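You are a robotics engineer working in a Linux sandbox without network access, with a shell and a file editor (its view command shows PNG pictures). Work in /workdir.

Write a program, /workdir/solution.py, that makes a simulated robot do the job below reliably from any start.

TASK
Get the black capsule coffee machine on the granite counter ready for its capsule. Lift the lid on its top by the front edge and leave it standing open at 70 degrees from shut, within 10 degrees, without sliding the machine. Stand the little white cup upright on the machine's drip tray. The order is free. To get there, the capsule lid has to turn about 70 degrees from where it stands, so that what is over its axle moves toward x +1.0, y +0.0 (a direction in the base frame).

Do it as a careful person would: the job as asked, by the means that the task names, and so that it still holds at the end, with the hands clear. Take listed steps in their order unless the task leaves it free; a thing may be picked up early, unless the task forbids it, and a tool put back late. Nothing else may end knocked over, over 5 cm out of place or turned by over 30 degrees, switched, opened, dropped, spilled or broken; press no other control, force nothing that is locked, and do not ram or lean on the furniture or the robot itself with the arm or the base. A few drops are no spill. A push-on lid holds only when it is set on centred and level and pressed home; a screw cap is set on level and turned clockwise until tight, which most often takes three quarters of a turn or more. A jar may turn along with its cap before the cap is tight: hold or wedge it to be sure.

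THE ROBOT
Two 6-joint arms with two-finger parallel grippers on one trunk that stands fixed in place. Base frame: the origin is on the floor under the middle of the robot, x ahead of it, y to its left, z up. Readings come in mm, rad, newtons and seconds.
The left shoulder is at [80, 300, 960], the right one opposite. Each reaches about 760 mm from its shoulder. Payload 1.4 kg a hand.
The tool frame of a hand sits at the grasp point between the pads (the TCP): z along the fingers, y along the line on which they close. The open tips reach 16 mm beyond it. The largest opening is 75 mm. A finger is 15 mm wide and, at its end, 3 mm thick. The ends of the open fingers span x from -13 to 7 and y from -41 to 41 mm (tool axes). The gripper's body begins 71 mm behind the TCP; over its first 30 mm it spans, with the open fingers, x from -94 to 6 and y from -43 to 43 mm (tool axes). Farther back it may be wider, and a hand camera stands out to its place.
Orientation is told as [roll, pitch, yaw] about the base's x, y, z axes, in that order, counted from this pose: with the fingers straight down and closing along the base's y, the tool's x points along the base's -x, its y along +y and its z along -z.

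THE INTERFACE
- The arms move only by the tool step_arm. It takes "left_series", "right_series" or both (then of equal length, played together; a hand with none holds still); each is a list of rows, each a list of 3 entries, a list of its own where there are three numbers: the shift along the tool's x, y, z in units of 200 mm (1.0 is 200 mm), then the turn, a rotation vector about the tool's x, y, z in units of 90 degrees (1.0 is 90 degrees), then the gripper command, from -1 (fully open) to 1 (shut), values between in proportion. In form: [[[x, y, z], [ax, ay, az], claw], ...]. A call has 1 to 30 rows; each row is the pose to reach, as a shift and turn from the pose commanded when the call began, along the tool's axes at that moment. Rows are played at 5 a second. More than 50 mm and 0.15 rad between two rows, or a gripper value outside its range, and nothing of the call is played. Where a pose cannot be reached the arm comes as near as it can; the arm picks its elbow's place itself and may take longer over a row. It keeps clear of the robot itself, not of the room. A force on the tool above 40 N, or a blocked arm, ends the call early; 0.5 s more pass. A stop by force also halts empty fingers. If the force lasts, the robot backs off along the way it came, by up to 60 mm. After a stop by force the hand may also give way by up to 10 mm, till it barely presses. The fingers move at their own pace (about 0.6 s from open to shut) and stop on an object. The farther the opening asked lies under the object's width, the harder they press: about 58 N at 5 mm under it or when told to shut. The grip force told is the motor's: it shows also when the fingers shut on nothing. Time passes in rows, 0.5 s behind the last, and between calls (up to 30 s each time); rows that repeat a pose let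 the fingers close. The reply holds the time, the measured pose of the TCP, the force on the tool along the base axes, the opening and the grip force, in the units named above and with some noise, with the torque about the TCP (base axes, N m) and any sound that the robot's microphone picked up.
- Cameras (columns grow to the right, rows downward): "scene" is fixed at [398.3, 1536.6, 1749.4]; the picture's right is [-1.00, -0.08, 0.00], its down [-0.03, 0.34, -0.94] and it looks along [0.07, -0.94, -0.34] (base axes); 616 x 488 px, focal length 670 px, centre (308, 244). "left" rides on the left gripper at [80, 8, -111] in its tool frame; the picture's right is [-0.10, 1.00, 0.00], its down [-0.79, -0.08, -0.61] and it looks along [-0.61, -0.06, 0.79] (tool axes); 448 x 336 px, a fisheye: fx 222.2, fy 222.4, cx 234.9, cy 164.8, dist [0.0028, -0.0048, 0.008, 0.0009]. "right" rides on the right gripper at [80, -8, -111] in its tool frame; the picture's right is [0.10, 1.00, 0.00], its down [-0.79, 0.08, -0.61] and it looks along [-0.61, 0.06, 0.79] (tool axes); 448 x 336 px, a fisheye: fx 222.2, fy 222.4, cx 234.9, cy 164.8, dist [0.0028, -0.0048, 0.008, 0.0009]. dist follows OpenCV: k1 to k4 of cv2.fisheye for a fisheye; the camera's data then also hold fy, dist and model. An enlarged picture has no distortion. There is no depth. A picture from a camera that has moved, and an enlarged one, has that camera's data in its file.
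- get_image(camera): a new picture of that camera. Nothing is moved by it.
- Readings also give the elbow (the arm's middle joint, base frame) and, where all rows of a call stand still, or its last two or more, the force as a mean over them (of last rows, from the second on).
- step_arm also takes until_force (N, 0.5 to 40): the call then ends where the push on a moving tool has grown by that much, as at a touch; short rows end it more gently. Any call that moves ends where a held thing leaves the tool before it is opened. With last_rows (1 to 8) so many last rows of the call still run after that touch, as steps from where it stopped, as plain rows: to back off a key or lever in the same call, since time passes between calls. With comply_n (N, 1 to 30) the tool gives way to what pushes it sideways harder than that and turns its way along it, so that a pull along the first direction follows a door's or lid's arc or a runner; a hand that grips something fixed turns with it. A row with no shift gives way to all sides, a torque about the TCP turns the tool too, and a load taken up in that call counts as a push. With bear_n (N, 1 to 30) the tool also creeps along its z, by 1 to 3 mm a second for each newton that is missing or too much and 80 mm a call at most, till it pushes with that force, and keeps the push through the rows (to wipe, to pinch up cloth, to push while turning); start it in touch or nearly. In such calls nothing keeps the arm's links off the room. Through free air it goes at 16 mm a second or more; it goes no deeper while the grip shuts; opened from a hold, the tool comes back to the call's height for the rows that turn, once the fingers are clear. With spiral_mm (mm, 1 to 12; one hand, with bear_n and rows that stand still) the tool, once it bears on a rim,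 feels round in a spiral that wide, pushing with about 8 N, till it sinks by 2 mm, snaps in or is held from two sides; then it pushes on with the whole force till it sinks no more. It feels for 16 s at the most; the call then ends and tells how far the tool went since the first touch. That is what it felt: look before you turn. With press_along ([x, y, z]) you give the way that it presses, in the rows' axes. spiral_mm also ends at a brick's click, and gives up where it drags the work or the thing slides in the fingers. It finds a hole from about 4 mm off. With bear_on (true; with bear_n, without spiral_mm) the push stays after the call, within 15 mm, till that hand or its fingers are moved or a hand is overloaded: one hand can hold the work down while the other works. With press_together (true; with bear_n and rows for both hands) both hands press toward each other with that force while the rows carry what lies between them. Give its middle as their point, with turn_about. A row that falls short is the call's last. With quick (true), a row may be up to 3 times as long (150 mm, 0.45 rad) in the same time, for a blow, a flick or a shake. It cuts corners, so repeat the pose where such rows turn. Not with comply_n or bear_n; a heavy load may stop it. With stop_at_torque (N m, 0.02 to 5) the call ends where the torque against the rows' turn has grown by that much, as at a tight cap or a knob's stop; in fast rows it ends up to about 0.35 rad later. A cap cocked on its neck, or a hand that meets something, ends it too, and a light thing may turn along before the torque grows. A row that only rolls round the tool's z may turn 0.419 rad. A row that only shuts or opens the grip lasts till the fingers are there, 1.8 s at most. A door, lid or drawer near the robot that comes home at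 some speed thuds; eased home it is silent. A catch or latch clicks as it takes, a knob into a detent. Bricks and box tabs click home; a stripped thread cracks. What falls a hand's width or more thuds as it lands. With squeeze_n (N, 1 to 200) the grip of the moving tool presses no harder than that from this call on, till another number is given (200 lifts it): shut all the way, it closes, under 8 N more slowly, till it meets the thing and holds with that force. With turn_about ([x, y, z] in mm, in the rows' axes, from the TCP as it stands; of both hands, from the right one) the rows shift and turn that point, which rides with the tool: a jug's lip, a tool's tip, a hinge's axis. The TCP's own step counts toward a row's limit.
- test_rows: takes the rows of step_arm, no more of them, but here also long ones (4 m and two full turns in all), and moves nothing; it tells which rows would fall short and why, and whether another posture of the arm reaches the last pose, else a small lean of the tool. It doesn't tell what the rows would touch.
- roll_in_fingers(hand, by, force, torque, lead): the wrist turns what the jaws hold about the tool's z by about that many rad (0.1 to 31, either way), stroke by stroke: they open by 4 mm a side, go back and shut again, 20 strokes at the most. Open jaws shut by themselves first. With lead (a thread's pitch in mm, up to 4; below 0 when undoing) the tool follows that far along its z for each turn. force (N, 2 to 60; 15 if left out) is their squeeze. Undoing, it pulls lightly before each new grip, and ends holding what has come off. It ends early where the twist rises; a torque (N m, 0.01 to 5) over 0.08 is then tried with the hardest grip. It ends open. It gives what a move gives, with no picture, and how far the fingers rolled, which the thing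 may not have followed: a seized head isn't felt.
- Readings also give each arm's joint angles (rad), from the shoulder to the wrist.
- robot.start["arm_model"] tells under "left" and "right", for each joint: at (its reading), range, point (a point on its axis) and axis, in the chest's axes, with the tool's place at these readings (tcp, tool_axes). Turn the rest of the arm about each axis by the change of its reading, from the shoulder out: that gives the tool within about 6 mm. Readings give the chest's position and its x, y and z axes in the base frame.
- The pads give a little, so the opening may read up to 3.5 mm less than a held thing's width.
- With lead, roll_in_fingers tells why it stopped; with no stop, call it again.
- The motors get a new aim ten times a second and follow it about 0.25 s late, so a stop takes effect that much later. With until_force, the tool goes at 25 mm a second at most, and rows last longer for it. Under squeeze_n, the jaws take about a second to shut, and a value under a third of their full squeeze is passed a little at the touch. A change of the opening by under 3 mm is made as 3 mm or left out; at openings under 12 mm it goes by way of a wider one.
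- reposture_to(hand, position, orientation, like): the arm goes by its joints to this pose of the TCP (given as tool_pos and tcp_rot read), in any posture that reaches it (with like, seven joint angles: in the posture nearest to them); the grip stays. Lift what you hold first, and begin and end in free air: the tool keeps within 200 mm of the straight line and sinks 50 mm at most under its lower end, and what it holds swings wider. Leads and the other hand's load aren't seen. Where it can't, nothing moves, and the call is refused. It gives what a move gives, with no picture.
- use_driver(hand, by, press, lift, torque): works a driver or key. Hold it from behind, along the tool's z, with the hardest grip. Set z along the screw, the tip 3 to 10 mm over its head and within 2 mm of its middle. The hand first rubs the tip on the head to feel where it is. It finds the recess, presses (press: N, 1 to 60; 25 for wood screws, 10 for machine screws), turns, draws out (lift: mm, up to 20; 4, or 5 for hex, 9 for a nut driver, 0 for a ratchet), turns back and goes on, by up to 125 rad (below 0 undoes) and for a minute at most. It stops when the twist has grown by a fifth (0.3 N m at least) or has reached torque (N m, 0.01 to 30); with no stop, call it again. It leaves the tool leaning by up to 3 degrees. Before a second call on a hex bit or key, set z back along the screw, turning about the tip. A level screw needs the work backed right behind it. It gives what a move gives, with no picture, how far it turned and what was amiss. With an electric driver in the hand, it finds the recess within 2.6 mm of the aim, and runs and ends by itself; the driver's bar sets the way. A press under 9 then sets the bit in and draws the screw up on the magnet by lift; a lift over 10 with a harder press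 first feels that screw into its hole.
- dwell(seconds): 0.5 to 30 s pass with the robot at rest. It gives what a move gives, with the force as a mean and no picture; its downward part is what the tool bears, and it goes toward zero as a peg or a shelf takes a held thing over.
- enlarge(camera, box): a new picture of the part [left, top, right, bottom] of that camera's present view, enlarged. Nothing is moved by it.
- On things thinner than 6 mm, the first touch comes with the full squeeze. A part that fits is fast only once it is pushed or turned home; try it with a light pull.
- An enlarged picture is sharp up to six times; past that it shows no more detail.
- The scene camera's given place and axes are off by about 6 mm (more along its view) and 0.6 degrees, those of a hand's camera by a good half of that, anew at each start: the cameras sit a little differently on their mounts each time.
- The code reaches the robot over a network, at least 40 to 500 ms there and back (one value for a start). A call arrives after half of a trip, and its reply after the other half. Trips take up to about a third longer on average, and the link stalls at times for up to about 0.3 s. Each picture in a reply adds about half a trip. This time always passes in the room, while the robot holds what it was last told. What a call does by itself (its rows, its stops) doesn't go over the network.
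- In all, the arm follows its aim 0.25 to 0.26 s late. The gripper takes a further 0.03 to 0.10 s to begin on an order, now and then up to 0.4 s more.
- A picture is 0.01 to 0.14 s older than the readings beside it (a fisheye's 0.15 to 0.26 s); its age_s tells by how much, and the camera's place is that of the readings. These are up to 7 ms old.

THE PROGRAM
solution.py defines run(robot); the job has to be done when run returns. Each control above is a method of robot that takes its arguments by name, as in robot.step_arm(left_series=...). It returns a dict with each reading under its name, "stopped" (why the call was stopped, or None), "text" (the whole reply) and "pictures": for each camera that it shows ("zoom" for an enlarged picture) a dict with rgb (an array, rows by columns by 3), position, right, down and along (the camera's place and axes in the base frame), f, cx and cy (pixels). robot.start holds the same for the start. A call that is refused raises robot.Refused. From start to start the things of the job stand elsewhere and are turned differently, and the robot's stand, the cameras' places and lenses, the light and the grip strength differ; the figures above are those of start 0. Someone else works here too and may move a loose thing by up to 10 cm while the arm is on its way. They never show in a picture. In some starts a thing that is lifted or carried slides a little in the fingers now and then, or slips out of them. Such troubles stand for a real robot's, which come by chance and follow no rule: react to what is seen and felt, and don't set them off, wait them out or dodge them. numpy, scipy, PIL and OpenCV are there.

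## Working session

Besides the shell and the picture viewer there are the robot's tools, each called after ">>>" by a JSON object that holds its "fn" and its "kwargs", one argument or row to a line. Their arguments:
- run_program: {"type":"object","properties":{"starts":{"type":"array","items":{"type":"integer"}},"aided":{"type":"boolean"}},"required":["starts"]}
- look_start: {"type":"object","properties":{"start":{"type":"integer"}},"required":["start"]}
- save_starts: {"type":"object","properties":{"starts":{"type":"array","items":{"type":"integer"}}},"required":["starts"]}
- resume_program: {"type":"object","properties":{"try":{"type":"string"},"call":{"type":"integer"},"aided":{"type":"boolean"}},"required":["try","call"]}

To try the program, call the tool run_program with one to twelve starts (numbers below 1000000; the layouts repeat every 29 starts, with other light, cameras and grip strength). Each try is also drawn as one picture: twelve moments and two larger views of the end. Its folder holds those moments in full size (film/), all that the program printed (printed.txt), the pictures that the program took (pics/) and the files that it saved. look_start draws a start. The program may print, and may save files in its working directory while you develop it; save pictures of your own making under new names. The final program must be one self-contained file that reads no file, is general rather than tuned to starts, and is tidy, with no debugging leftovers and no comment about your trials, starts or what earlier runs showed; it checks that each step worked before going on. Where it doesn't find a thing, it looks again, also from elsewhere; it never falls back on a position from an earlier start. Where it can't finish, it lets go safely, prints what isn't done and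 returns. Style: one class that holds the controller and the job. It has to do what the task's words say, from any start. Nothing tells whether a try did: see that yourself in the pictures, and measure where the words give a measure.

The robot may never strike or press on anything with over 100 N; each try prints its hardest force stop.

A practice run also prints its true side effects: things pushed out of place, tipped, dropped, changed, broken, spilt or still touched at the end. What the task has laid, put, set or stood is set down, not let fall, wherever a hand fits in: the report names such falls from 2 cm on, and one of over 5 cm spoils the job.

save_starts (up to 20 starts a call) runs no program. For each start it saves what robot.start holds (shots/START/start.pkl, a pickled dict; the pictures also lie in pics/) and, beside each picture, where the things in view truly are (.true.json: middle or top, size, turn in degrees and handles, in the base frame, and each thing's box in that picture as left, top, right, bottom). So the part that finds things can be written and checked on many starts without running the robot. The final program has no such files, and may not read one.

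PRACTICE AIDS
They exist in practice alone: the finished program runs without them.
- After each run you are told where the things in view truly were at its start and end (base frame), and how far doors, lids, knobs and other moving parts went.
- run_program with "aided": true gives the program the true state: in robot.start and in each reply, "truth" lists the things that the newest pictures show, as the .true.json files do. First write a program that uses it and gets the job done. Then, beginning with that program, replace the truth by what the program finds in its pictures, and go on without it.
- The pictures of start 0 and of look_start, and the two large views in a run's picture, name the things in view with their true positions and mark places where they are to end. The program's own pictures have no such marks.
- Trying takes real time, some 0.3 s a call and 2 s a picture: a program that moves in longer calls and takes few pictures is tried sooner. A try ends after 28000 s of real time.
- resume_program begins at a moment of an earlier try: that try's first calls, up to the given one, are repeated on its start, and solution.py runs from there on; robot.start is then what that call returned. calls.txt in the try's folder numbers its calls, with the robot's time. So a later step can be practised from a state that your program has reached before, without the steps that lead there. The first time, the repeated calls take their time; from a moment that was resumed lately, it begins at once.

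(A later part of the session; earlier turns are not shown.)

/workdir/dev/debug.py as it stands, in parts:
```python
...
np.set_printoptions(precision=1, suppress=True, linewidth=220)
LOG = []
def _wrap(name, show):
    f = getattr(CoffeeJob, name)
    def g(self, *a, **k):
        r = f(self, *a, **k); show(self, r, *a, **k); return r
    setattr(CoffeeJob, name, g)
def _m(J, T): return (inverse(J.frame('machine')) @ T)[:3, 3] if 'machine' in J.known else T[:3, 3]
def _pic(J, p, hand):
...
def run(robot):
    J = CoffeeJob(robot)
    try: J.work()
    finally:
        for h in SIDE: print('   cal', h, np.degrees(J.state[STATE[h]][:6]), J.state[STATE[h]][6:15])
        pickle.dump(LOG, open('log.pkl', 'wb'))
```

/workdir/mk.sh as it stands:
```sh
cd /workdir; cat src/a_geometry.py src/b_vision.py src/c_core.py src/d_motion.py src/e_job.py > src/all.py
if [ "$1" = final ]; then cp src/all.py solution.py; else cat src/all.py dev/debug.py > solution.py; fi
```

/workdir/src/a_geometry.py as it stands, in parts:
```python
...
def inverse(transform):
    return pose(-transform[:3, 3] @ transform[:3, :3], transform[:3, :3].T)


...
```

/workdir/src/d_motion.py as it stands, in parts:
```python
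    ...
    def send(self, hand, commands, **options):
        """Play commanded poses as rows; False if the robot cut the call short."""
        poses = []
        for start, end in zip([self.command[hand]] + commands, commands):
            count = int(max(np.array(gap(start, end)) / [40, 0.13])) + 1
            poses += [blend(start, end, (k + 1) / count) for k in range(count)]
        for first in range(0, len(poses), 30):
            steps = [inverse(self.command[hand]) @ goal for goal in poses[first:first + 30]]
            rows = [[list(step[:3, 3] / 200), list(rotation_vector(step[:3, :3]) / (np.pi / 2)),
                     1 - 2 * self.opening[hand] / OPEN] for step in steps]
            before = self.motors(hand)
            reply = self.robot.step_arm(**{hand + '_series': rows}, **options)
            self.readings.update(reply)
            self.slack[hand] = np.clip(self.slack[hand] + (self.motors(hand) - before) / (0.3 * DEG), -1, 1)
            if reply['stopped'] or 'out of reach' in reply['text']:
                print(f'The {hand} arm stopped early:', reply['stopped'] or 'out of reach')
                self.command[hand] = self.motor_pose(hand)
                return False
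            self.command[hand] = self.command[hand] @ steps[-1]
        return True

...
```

```bash
cd /workdir; cat runs/025_start1/printed.txt | head -30; cat runs/025_start1/calls.txt | tail -22 | cut -c1-200
```

```text
   slide l [ 370.   297.4 1000. ] err [-0.4 -0.3 -1.9] 1.9 F [ 0.3 -0.4 -1. ] w 75.0 t 3.7
   sight 0 l fingers 0.84 OK [-2.4  2.3  1.3]
   slide r [ 370.  -299.7 1000. ] err [-0.5 -0.2 -2.2] 2.2 F [ 0.   0.2 -1.7] w 75.0 t 12.8
   sight 1 r fingers 0.84 OK [ 1.4  0.4 -2.8]
   sight 2 r machine 0.8 OK [514.8 100.5 915.4  -0.7  -0.1]
   capsule [ 668. -202.] 0.79
   sight 3 l machine 0.89 OK [513.   98.1 915.4  -0.4  -0.1]
   sight 4 l machine 0.71 OK [510.6  99.8 915.1  -0.1   0. ]
   sight 5 l machine 0.71 OK [510.2  99.7 915.   -0.    0. ]
   sight 6 l machine 0.75 OK [509.5 100.5 914.8   0.2  -0. ]
   grip l 38 38.0 0.0 [  6.   -8.4 268.9] F [-4.4  2.6 -3.6]
   slide l [ 49.   -7.  235.9] err [-0.2 -1.2  0.3] 1.3 F [-0.5  0.1 -2.2] w 38.0 t 50.6
   slide l [ 54.7  -7.  231.8] err [-2.8 -2.1  2.6] 4.3 F [-7.3  2.9 -1.6] w 38.0 t 51.6
   slide l [ 54.7  -7.  231.8] err [-2.6 -1.   2.1] 3.5 F [ 0.8 -2.7  5.8] w 38.0 t 52.6
   grip l 50 50.1 0.1 [ 54.8  -8.4 238. ] F [ 0.  -2.9  6.8]
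   slide l [ 58.2  -7.  236.7] err [-2.8 -0.4  1.9] 3.4 F [-8.6  2.1 -2.4] w 50.1 t 54.8
   grip l 55 55.0 0.0 [ 56.2  -7.7 239.8] F [-5.4 -0.1  0.6]
   grip l 59 59.0 0.0 [ 57.   -7.2 241.5] F [-6.2  1.4  0. ]
   grip l 63 61.4 0.1 [ 57.5  -7.2 242.6] F [-6.2  1.1  0. ]
   grip l 67 67.1 0.2 [ 58.9  -6.9 245. ] F [-5.8  0.  -0.6]
   grip l 71 70.7 0.0 [ 59.9  -6.9 246.3] F [-4.3 -0.1  2.2]
   grip l 75.0 74.4 0.1 [ 60.5  -6.7 247.7] F [-0.7 -1.1  7.5]
   slide l [ 93.2  -7.  265.3] err [ 2.2 -0.3  6.5] 6.8 F [-8.4  3.1 -5. ] w 74.6 t 67.6
   slide l [ 33.7  -7.2 314.4] err [-1.4  1.5  7.3] 7.6 F [ 1.   1.4 -1.5] w 74.8 t 72.1
   sight 7 l lid 0.83 OK [510.  101.6 914.8   0.1  25.7]
The lid stands at 26 degrees.
   slide l [ 31.3  -3.  239.1] err [ 0.2 -0.1  0.7] 0.8 F [-1.5  0.   0.2] w 0.0 t 81.9
   slide l [ 56.   -3.  235.7] err [0.5 0.5 3.1] 3.1 F [-6.2  1.4 -2.9] w 0.0 t 83.6
   slide l [ 59.  -3. 245.] err [ 1.2 -0.6  4.7] 4.8 F [-5.7  1.7 -4.4] w 0.0 t 84.6
   slide l [ 62.9  -3.  254. ] err [ 0.3 -0.3  0.3] 0.5 F [-6.4  1.4 -3.4] w 0.0 t 85.6
41 80.3 s step_arm
42 81.9 s step_arm
43 83.6 s step_arm
44 84.6 s step_arm
45 85.6 s step_arm
46 86.8 s step_arm
47 88.0 s step_arm
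48 89.3 s step_arm
49 90.5 s step_arm
50 91.7 s step_arm
51 93.1 s step_arm
52 94.3 s step_arm
53 95.8 s step_arm
54 97.6 s step_arm
55 100.8 s step_arm
56 104.2 s step_arm
57 108.7 s step_arm
58 109.0 s get_image
59 115.8 s step_arm
60 117.4 s step_arm
61 118.8 s step_arm
62 124.5 s step_arm
```

View /workdir/runs/025_start1/film.png

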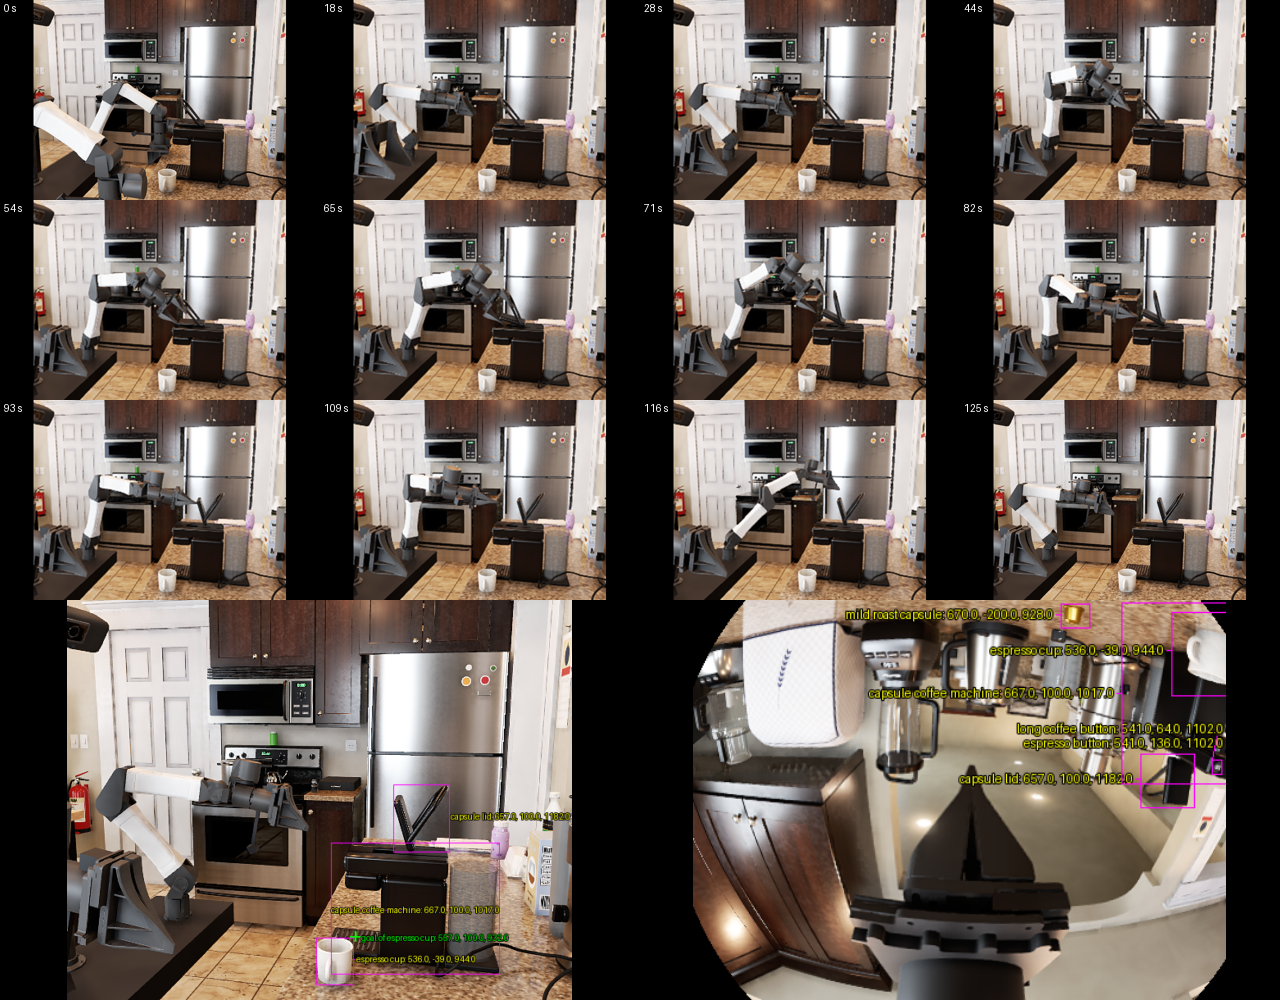

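```bash
cd /workdir; python - <<'E'
import re
p='src/d_motion.py'; s=open(p).read()
s=s.replace("""        for first in range(0, len(poses), 30):
            steps = [inverse(self.command[hand]) @ goal for goal in poses[first:first + 30]]
""","""        for batch in (poses[first:first + 30] for first in range(0, len(poses), 30)):
            steps = [inverse(self.command[hand]) @ goal for goal in batch]
""").replace("self.command[hand] = self.command[hand] @ steps[-1]","self.command[hand] = batch[-1]")
open(p,'w').write(s)
p='dev/debug.py'; s=open(p).read()
s=s.replace("LOG = []\n","""LOG = []
import builtins
DBG = []
def print(*a):
    line = ' '.join(str(x) for x in a); DBG.append(line)
    if not line.startswith('   '): builtins.print(line)
""").replace("        pickle.dump(LOG, open('log.pkl', 'wb'))","        pickle.dump(LOG, open('log.pkl', 'wb')); open('dbg.txt', 'w').write('\\n'.join(DBG) + '\\n')")
open(p,'w').write(s)
E
sh mk.sh; python -c "import solution"
```

```text
(no output)
```

>>> {"fn": "run_program", "kwargs": {
  "starts": [0,3,6,7]
}}

```text
start 0: the program ran to its end; ended at 94 s after 59 calls; force stops 0; side effects: none; picture: runs/026_start0/film.png
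truly, at the start (base frame, mm): capsule lid middle [608.0, 100.0, 1139.0], turned to -0.0 degrees (shut 0.0, open 75.0); espresso cup middle [510.0, -213.0, 944.0], turned -179.0 degrees; coffee machine drip tray top [557.0, 100.0, 932.0], turned -90.0 degrees; detergent drawer middle [545.0, -315.0, 795.0], slid to 0.0 (shut 0.0, open 150.0); washer program dial middle [476.0, -492.0, 805.0], turned to -0.0 degrees (shut 0.0, open 310.0); mild roast capsule middle [670.0, -200.0, 928.0], turned 0.0 degrees; washer hot wash button middle [484.0, -602.0, 772.0], slid to -0.0 (shut 0.0, open 2.0); capsule coffee machine middle [667.0, 100.0, 1017.0], turned -90.0 degrees; washer fast spin button middle [484.0, -650.0, 772.0], slid to -0.0 (shut 0.0, open 2.0); utensil drawer middle [694.0, 25.0, 784.0], slid to 0.0 (shut 0.0, open 440.0); washer extra rinse button middle [484.0, -698.0, 772.0], slid to -0.0 (shut 0.0, open 2.0); water tank middle [780.0, 100.0, 1012.0], turned -90.0 degrees
truly, at the end (base frame, mm): capsule lid middle [653.0, 100.0, 1182.0], turned to 67.9 degrees (shut 0.0, open 75.0); espresso cup middle [510.0, -213.0, 944.0], turned -179.0 degrees; coffee machine drip tray top [557.0, 100.0, 932.0], turned -90.0 degrees; espresso button middle [541.0, 136.0, 1102.0], slid to -0.0 (shut 0.0, open 2.0); long coffee button middle [541.0, 64.0, 1102.0], slid to -0.0 (shut 0.0, open 2.0); detergent drawer middle [545.0, -315.0, 795.0], slid to 0.0 (shut 0.0, open 150.0); mild roast capsule middle [670.0, -200.0, 928.0], turned 0.0 degrees; capsule coffee machine middle [667.0, 100.0, 1017.0], turned -90.0 degrees
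truly, parts that move: capsule lid turns from 0 (shut) to 75 (open) degrees: -0 at the start, -0 to 67.9 on the way, 67.9 at the end; detergent drawer slides from 0 (shut) to 150 (open) mm: 0 at the start, 0 to 0 on the way, 0 at the end; washer program dial turns from 0 (shut) to 310 (open) degrees: -0 at the start, -0 to -0 on the way, -0 at the end; washer hot wash button slides from 0 (shut) to 2 (open) mm: -0 at the start, -0 to -0 on the way, -0 at the end; washer fast spin button slides from 0 (shut) to 2 (open) mm: -0 at the start, -0 to -0 on the way, -0 at the end; utensil drawer slides from 0 (shut) to 440 (open) mm: 0 at the start, 0 to 0 on the way, 0 at the end; washer extra rinse button slides from 0 (shut) to 2 (open) mm: -0 at the start, -0 to -0 on the way, -0 at the end; espresso button slides from 0 (shut) to 2 (open) mm: -0 at the start, -0 to -0 on the way, -0 at the end
The lid stands at 23 degrees.
The lid stands at 69 degrees.

start 3: the program ran to its end; ended at 95 s after 59 calls; force stops 0; side effects: none; picture: runs/026_start3/film.png
truly, at the start (base frame, mm): capsule lid middle [608.0, 100.0, 1139.0], turned to -0.0 degrees (shut 0.0, open 75.0); espresso cup middle [561.0, -88.0, 944.0], turned -92.0 degrees; coffee machine drip tray top [557.0, 100.0, 932.0], turned -90.0 degrees; detergent drawer middle [545.0, -315.0, 795.0], slid to 0.0 (shut 0.0, open 150.0); washer program dial middle [476.0, -492.0, 805.0], turned to -0.0 degrees (shut 0.0, open 310.0); mild roast capsule middle [670.0, -200.0, 928.0], turned 0.0 degrees; espresso button middle [541.0, 136.0, 1102.0], slid to -0.0 (shut 0.0, open 2.0); washer hot wash button middle [484.0, -602.0, 772.0], slid to -0.0 (shut 0.0, open 2.0); long coffee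 button middle [541.0, 64.0, 1102.0], slid to -0.0 (shut 0.0, open 2.0); capsule coffee machine middle [667.0, 100.0, 1017.0], turned -90.0 degrees; washer fast spin button middle [484.0, -650.0, 772.0], slid to -0.0 (shut 0.0, open 2.0); utensil drawer middle [694.0, 25.0, 784.0], slid to 0.0 (shut 0.0, open 440.0); washer extra rinse button middle [484.0, -698.0, 772.0], slid to -0.0 (shut 0.0, open 2.0); water tank middle [780.0, 100.0, 1012.0], turned -90.0 degrees
truly, at the end (base frame, mm): capsule lid middle [655.0, 100.0, 1182.0], turned to 69.9 degrees (shut 0.0, open 75.0); espresso cup middle [561.0, -88.0, 944.0], turned -92.0 degrees; coffee machine drip tray top [557.0, 100.0, 932.0], turned -90.0 degrees; espresso button middle [541.0, 136.0, 1102.0], slid to -0.0 (shut 0.0, open 2.0); long coffee button middle [541.0, 64.0, 1102.0], slid to -0.0 (shut 0.0, open 2.0); mild roast capsule middle [670.0, -200.0, 928.0], turned 0.0 degrees; capsule coffee machine middle [667.0, 100.0, 1017.0], turned -90.0 degrees
truly, parts that move: capsule lid turns from 0 (shut) to 75 (open) degrees: -0 at the start, -0 to 69.9 on the way, 69.9 at the end; detergent drawer slides from 0 (shut) to 150 (open) mm: 0 at the start, 0 to 0 on the way, 0 at the end; washer program dial turns from 0 (shut) to 310 (open) degrees: -0 at the start, -0 to -0 on the way, -0 at the end; espresso button slides from 0 (shut) to 2 (open) mm: -0 at the start, -0 to -0 on the way, -0 at the end; washer hot wash button slides from 0 (shut) to 2 (open) mm: -0 at the start, -0 to -0 on the way, -0 at the end; long coffee button slides from 0 (shut) to 2 (open) mm: -0 at the start, -0 to -0 on the way, -0 at the end; washer fast spin button slides from 0 (shut) to 2 (open) mm: -0 at the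 start, -0 to -0 on the way, -0 at the end; utensil drawer slides from 0 (shut) to 440 (open) mm: 0 at the start, 0 to 0 on the way, 0 at the end
The lid stands at 26 degrees.
The lid stands at 70 degrees.

start 6: the program ran to its end; ended at 93 s after 54 calls; force stops 0; side effects: none; picture: runs/026_start6/film.png
truly, at the start (base frame, mm): capsule lid middle [608.0, 200.0, 1139.0], turned to -0.0 degrees (shut 0.0, open 75.0); espresso cup middle [522.0, -87.0, 944.0], turned -37.0 degrees; coffee machine drip tray top [557.0, 200.0, 932.0], turned -90.0 degrees; washer program dial middle [476.0, -392.0, 805.0], turned to -0.0 degrees (shut 0.0, open 310.0); detergent drawer middle [545.0, -215.0, 795.0], slid to 0.0 (shut 0.0, open 150.0); washer hot wash button middle [484.0, -502.0, 772.0], slid to -0.0 (shut 0.0, open 2.0); washer fast spin button middle [484.0, -550.0, 772.0], slid to -0.0 (shut 0.0, open 2.0); capsule coffee machine middle [667.0, 200.0, 1017.0], turned -90.0 degrees; washer extra rinse button middle [484.0, -598.0, 772.0], slid to -0.0 (shut 0.0, open 2.0); mild roast capsule middle [670.0, -100.0, 928.0], turned 0.0 degrees; utensil drawer middle [694.0, 125.0, 784.0], slid to 0.0 (shut 0.0, open 440.0); washer power button middle [484.0, -662.0, 830.0], slid to -0.0 (shut 0.0, open 2.0); washer start button middle [484.0, -662.0, 785.0], slid to -0.0 (shut 0.0, open 2.0); water tank middle [780.0, 200.0, 1012.0], turned -90.0 degrees; foil drawer middle [694.0, 125.0, 625.0], slid to 0.0 (shut 0.0, open 440.0); washer door middle [483.0, -407.0, 475.0], turned to 0.0 degrees (shut 0.0, open 120.0)
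truly, at the end (base frame, mm): capsule lid middle [653.0, 200.0, 1182.0], turned to 68.0 degrees (shut 0.0, open 75.0); espresso cup middle [522.0, -87.0, 944.0], turned -37.0 degrees; coffee machine drip tray top [558.0, 199.0, 932.0], turned -90.0 degrees; espresso button middle [542.0, 235.0, 1102.0], slid to -0.0 (shut 0.0, open 2.0); long coffee button middle [542.0, 163.0, 1102.0], slid to -0.0 (shut 0.0, open 2.0); capsule coffee machine middle [667.0, 200.0, 1017.0], turned -90.0 degrees; detergent drawer middle [545.0, -215.0, 795.0], slid to 0.0 (shut 0.0, open 150.0); mild roast capsule middle [670.0, -100.0, 928.0], turned 0.0 degrees; water tank middle [780.0, 200.0, 1012.0], turned -90.0 degrees
truly, parts that move: capsule lid turns from 0 (shut) to 75 (open) degrees: -0 at the start, -0 to 68 on the way, 68 at the end; washer program dial turns from 0 (shut) to 310 (open) degrees: -0 at the start, -0 to -0 on the way, -0 at the end; detergent drawer slides from 0 (shut) to 150 (open) mm: 0 at the start, 0 to 0 on the way, 0 at the end; washer hot wash button slides from 0 (shut) to 2 (open) mm: -0 at the start, -0 to -0 on the way, -0 at the end; washer fast spin button slides from 0 (shut) to 2 (open) mm: -0 at the start, -0 to -0 on the way, -0 at the end; washer extra rinse button slides from 0 (shut) to 2 (open) mm: -0 at the start, -0 to -0 on the way, -0 at the end; utensil drawer slides from 0 (shut) to 440 (open) mm: 0 at the start, 0 to 0 on the way, 0 at the end; washer power button slides from 0 (shut) to 2 (open) mm: -0 at the start, -0 to -0 on the way, -0 at the end
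The lid stands at 24 degrees.
The lid stands at 69 degrees.

start 7: the program ran to its end; ended at 100 s after 55 calls; force stops 0; side effects: none; picture: runs/026_start7/film.png
truly, at the start (base frame, mm): capsule lid middle [608.0, 200.0, 1139.0], turned to -0.0 degrees (shut 0.0, open 75.0); espresso cup middle [513.0, -77.0, 944.0], turned -43.0 degrees; coffee machine drip tray top [557.0, 200.0, 932.0], turned -90.0 degrees; washer program dial middle [476.0, -392.0, 805.0], turned to -0.0 degrees (shut 0.0, open 310.0); detergent drawer middle [545.0, -215.0, 795.0], slid to 0.0 (shut 0.0, open 150.0); washer hot wash button middle [484.0, -502.0, 772.0], slid to -0.0 (shut 0.0, open 2.0); washer fast spin button middle [484.0, -550.0, 772.0], slid to -0.0 (shut 0.0, open 2.0); long coffee button middle [541.0, 164.0, 1102.0], slid to -0.0 (shut 0.0, open 2.0); capsule coffee machine middle [667.0, 200.0, 1017.0], turned -90.0 degrees; washer extra rinse button middle [484.0, -598.0, 772.0], slid to -0.0 (shut 0.0, open 2.0); mild roast capsule middle [670.0, -100.0, 928.0], turned 0.0 degrees; utensil drawer middle [694.0, 125.0, 784.0], slid to 0.0 (shut 0.0, open 440.0); washer power button middle [484.0, -662.0, 830.0], slid to -0.0 (shut 0.0, open 2.0); washer start button middle [484.0, -662.0, 785.0], slid to -0.0 (shut 0.0, open 2.0); water tank middle [780.0, 200.0, 1012.0], turned -90.0 degrees; washer door middle [483.0, -407.0, 475.0], turned to 0.0 degrees (shut 0.0, open 120.0)
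truly, at the end (base frame, mm): capsule lid middle [653.0, 200.0, 1182.0], turned to 67.7 degrees (shut 0.0, open 75.0); espresso cup middle [513.0, -77.0, 944.0], turned -43.0 degrees; coffee machine drip tray top [557.0, 200.0, 932.0], turned -90.0 degrees; espresso button middle [541.0, 236.0, 1102.0], slid to -0.0 (shut 0.0, open 2.0); long coffee button middle [541.0, 164.0, 1102.0], slid to -0.0 (shut 0.0, open 2.0); capsule coffee machine middle [667.0, 200.0, 1017.0], turned -90.0 degrees; detergent drawer middle [545.0, -215.0, 795.0], slid to 0.0 (shut 0.0, open 150.0); mild roast capsule middle [670.0, -100.0, 928.0], turned 0.0 degrees; water tank middle [780.0, 200.0, 1012.0], turned -90.0 degrees
truly, parts that move: capsule lid turns from 0 (shut) to 75 (open) degrees: -0 at the start, -0 to 67.7 on the way, 67.7 at the end; washer program dial turns from 0 (shut) to 310 (open) degrees: -0 at the start, -0 to -0 on the way, -0 at the end; detergent drawer slides from 0 (shut) to 150 (open) mm: 0 at the start, 0 to 0 on the way, 0 at the end; washer hot wash button slides from 0 (shut) to 2 (open) mm: -0 at the start, -0 to -0 on the way, -0 at the end; washer fast spin button slides from 0 (shut) to 2 (open) mm: -0 at the start, -0 to -0 on the way, -0 at the end; long coffee button slides from 0 (shut) to 2 (open) mm: -0 at the start, -0 to -0 on the way, -0 at the end; washer extra rinse button slides from 0 (shut) to 2 (open) mm: -0 at the start, -0 to -0 on the way, -0 at the end; utensil drawer slides from 0 (shut) to 440 (open) mm: 0 at the start, 0 to 0 on the way, 0 at the end
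The lid stands at 24 degrees.
The lid stands at 68 degrees.
```

```bash
cd /workdir; cat runs/026_start6/dbg.txt; grep -h "grip l" runs/026_start0/dbg.txt runs/026_start7/dbg.txt; grep -h "sight" runs/026_start[037]/dbg.txt
```

```text
   slide l [ 370.   299.2 1000. ] err [-0.6  0.2 -2.2] 2.3 F [-2.7 -0.6 -3.7] w 75.0 t 3.6
   sight 0 l fingers 0.72 OK [1.3 2.4 0.6]
   slide r [ 370.  -300.1 1000. ] err [-1.1  0.  -2.3] 2.5 F [-0.1  0.1 -3. ] w 75.0 t 12.1
   sight 1 r fingers 0.88 OK [-3.5  2.  -3.3]
   sight 2 r machine 0.91 OK [514.4 200.  915.4  -0.3   0. ]
   capsule [ 669. -103.] 0.76
   sight 3 l machine 0.94 OK [507.9 200.9 916.1   0.6   0. ]
   sight 4 l machine 0.65 OK [506.8 200.7 915.3   0.2   0.2]
   sight 5 l machine 0.69 OK [507.4 200.2 915.3  -0.    0.1]
   sight 6 l machine 0.72 OK [506.7 200.6 915.3   0.2   0. ]
   grip l 38 38.0 0.2 [  6.2  -7.3 267.5] F [-2.4 -0.3 -3.4]
   slide l [ 49.   -7.  235.9] err [-0.8 -0.2 -0.8] 1.1 F [-4.  -0.4 -3.9] w 38.0 t 44.8
   slide l [ 54.7  -7.  231.8] err [-2.   1.  -0.5] 2.2 F [-6.5  1.3 -2. ] w 38.0 t 45.7
   slide l [ 54.7  -7.  231.8] err [-0.7  0.1 -0.8] 1.1 F [-5.4  1.  -2. ] w 38.0 t 46.5
   grip l 50 49.9 0.1 [ 57.2  -7.4 235.7] F [-4.1  1.2 -0.4]
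   slide l [ 58.2  -7.  236.7] err [ 1.   1.6 -0.4] 1.9 F [-3.7 -1.5 -0.3] w 49.9 t 48.4
   grip l 55 55.0 0.5 [ 59.9  -5.6 238.9] F [ 1.9 -0.2  1.7]
   grip l 59 58.9 0.0 [ 60.7  -5.9 239.9] F [ 1.7 -1.1  2.3]
   grip l 63 62.5 0.0 [ 61.2  -5.7 241.3] F [-0.8 -0.2  0.2]
   grip l 67 64.0 0.1 [ 60.9  -6.1 242.4] F [-3.2  0.6 -1.8]
   grip l 71 70.9 0.0 [ 61.9  -6.2 244.9] F [0.5 0.6 1.8]
   grip l 75.0 74.6 0.0 [ 62.7  -6.1 246.3] F [-1.1  0.1  0.6]
   slide l [ 93.2  -7.  265.3] err [3.2 0.2 1.9] 3.7 F [-3.3  0.1 -3. ] w 74.9 t 59.9
   slide l [ 35.1  -6.9 310.5] err [-0.  -0.3 -4.5] 4.5 F [1.7 1.2 0.2] w 74.9 t 63.8
   sight 7 l lid 0.83 OK [507.5 200.5 915.2  -0.1  23.7]
The lid stands at 24 degrees.
   slide l [ 30.6  -3.  236.1] err [-0.8 -1.  -2. ] 2.4 F [-5.6  0.2 -1.7] w 0.0 t 72.8
   slide l [ 55.3  -3.  232.7] err [-0.5  0.2  0.6] 0.8 F [-6.4 -0.1 -2.3] w 0.0 t 74.2
   slide l [ 58.   -3.  242.5] err [ 1.  -0.8  4.6] 4.7 F [-5.   1.4 -3.7] w 0.0 t 75.2
   slide l [ 61.9  -3.  251.9] err [ 0.3  0.4 -1. ] 1.1 F [-6.  -0.3 -4.2] w 0.0 t 76.0
   slide l [ 66.8  -3.  260.9] err [ 0.1  0.  -1.4] 1.4 F [-3.9  1.  -4.2] w 0.0 t 77.0
   slide l [ 72.7  -3.  269.2] err [ 0.1  0.6 -0.1] 0.6 F [-2.9  0.6 -2.5] w 0.0 t 78.0
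   slide l [ 79.6  -3.  276.8] err [-0.5  0.1  0.1] 0.5 F [-5.5  0.2 -4.4] w 0.0 t 79.1
   slide l [ 87.2  -3.  283.5] err [-0.2  0.1  1.5] 1.6 F [-4.4  0.1 -3.5] w 0.0 t 80.1
   slide l [ 95.6  -3.  289.3] err [-0.3  0.2  1.2] 1.3 F [-8.2  1.  -5.9] w 0.0 t 81.1
   slide l [104.7  -3.  294.1] err [0.  0.2 1.7] 1.7 F [-6.   0.3 -4.5] w 0.0 t 82.1
   slide l [ 35.3  -2.9 305.2] err [-0.5  0.6  0.7] 1.1 F [ 2.9 -0.3  2.4] w 0.0 t 85.2
   sight 8 l lid 0.79 OK [508.  200.3 915.3  -0.1  68.7]
The lid stands at 69 degrees.
   cal left [ 0.4  0.1 -0.1  3.  -0.1  2.5] [1.7 0.2 0.1 0.9 0.4 0.7 1.9 1.3 1.8]
   cal right [ 0.1 -0.2 -0.1  0.3 -0.3 -2.6] [-1.7 -0.2 -0.7  0.4  0.1 -0.2 -3.5  2.1 -3.4]
   grip l 38 38.0 0.0 [  5.1  -8.  267.2] F [-0.6  0.1 -0.5]
   grip l 50 49.9 0.1 [ 57.9  -6.6 235.2] F [-3.9  1.2 -0.4]
   grip l 55 55.0 0.1 [ 60.   -7.  237.9] F [-4.5  1.5 -2.1]
   grip l 59 58.9 0.2 [ 60.6  -7.  238.7] F [-2.7 -0.1  1. ]
   grip l 63 62.3 0.1 [ 61.3  -7.3 240.2] F [-3.4  1.1  0.8]
   grip l 67 67.2 0.1 [ 62.7  -7.2 242.1] F [-3.4  0.6  0. ]
   grip l 71 70.8 0.1 [ 63.3  -7.2 243.5] F [-4.1  1.1 -0.9]
   grip l 75.0 74.3 0.0 [ 64.   -7.2 245.1] F [-1.6  0.3  0.6]
   grip l 38 37.9 0.1 [  6.8  -8.2 267. ] F [-3.4  0.2 -3.1]
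   grip l 50 49.9 0.1 [ 58.1  -4.1 235.4] F [-4.   0.3 -1.2]
   grip l 55 54.7 0.0 [ 59.7  -6.  237.2] F [-4.1 -0.1 -0.7]
   grip l 59 58.8 0.1 [ 60.3  -6.  238.6] F [-1.5  0.8  1.9]
   grip l 63 62.4 0.1 [ 61.2  -6.1 240.1] F [-3.2  0.5  0.3]
   grip l 67 64.1 0.0 [ 61.1  -6.1 240.7] F [-5.7  1.4 -2. ]
   grip l 71 70.8 0.0 [ 62.   -6.2 243.9] F [-3.5  2.6 -1.1]
   grip l 75.0 74.2 0.1 [ 62.6  -6.1 245.1] F [-3.9  1.2 -0.7]
   sight 0 l fingers 0.66 OK [5.  1.6 3. ]
   sight 1 r fingers 0.78 OK [ 3.7 -3.6 -0.8]
   sight 2 r machine 0.91 OK [505.7 104.7 915.4   0.3  -0. ]
   sight 3 l machine 0.92 OK [503.5 103.1 915.9   0.6  -0. ]
   sight 4 l machine 0.62 OK [503.5 102.5 915.3   0.3   0.1]
   sight 5 l machine 0.72 OK [505.  102.  915.4  -0.1   0.1]
   sight 6 l machine 0.71 OK [504.8 102.5 915.3   0.1   0. ]
   sight 7 l lid 0.81 OK [505.2 102.3 915.2   0.   22.8]
   sight 8 l lid 0.82 OK [505.5 102.  915.3   0.   68.8]
   sight 0 l fingers 0.78 OK [-2.4  2.9  1.5]
   sight 1 r fingers 0.77 OK [-0.9 -0.4  4. ]
   sight 2 r machine 0.85 OK [500.2 104.1 915.9   1.3   0.1]
   sight 3 l machine 0.91 OK [507.9  99.3 916.    0.1   0.1]
   sight 4 l machine 0.69 OK [507.7 100.1 916.    0.2   0.2]
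   sight 5 l machine 0.67 OK [507.5 100.4 915.8   0.2   0.1]
   sight 6 l machine 0.73 OK [506.5 101.5 915.5   0.6   0.1]
   sight 7 l lid 0.84 OK [507.1 102.  915.4   0.4  26.2]
   sight 8 l lid 0.78 OK [507.1 102.  915.5   0.4  70.5]
   sight 0 l fingers 0.64 OK [-0.1  3.7  1.2]
   sight 1 r fingers 0.73 OK [-1.1  4.5  6.8]
   sight 2 r machine 0.92 OK [522.5 194.3 915.7  -2.5   0.1]
   sight 3 l machine 0.93 OK [503.9 199.1 916.5   0.    0.1]
   sight 4 l machine 0.68 OK [502.5 199.  916.2   0.2   0.2]
   sight 5 l machine 0.68 OK [503.7 198.2 916.2  -0.1   0.1]
   sight 6 l machine 0.69 OK [503.1 198.8 916.1   0.1   0. ]
   sight 7 l lid 0.83 OK [503.3 198.4 916.   -0.1  23.5]
   sight 8 l lid 0.75 OK [503.6 198.3 916.   -0.1  68.1]
```

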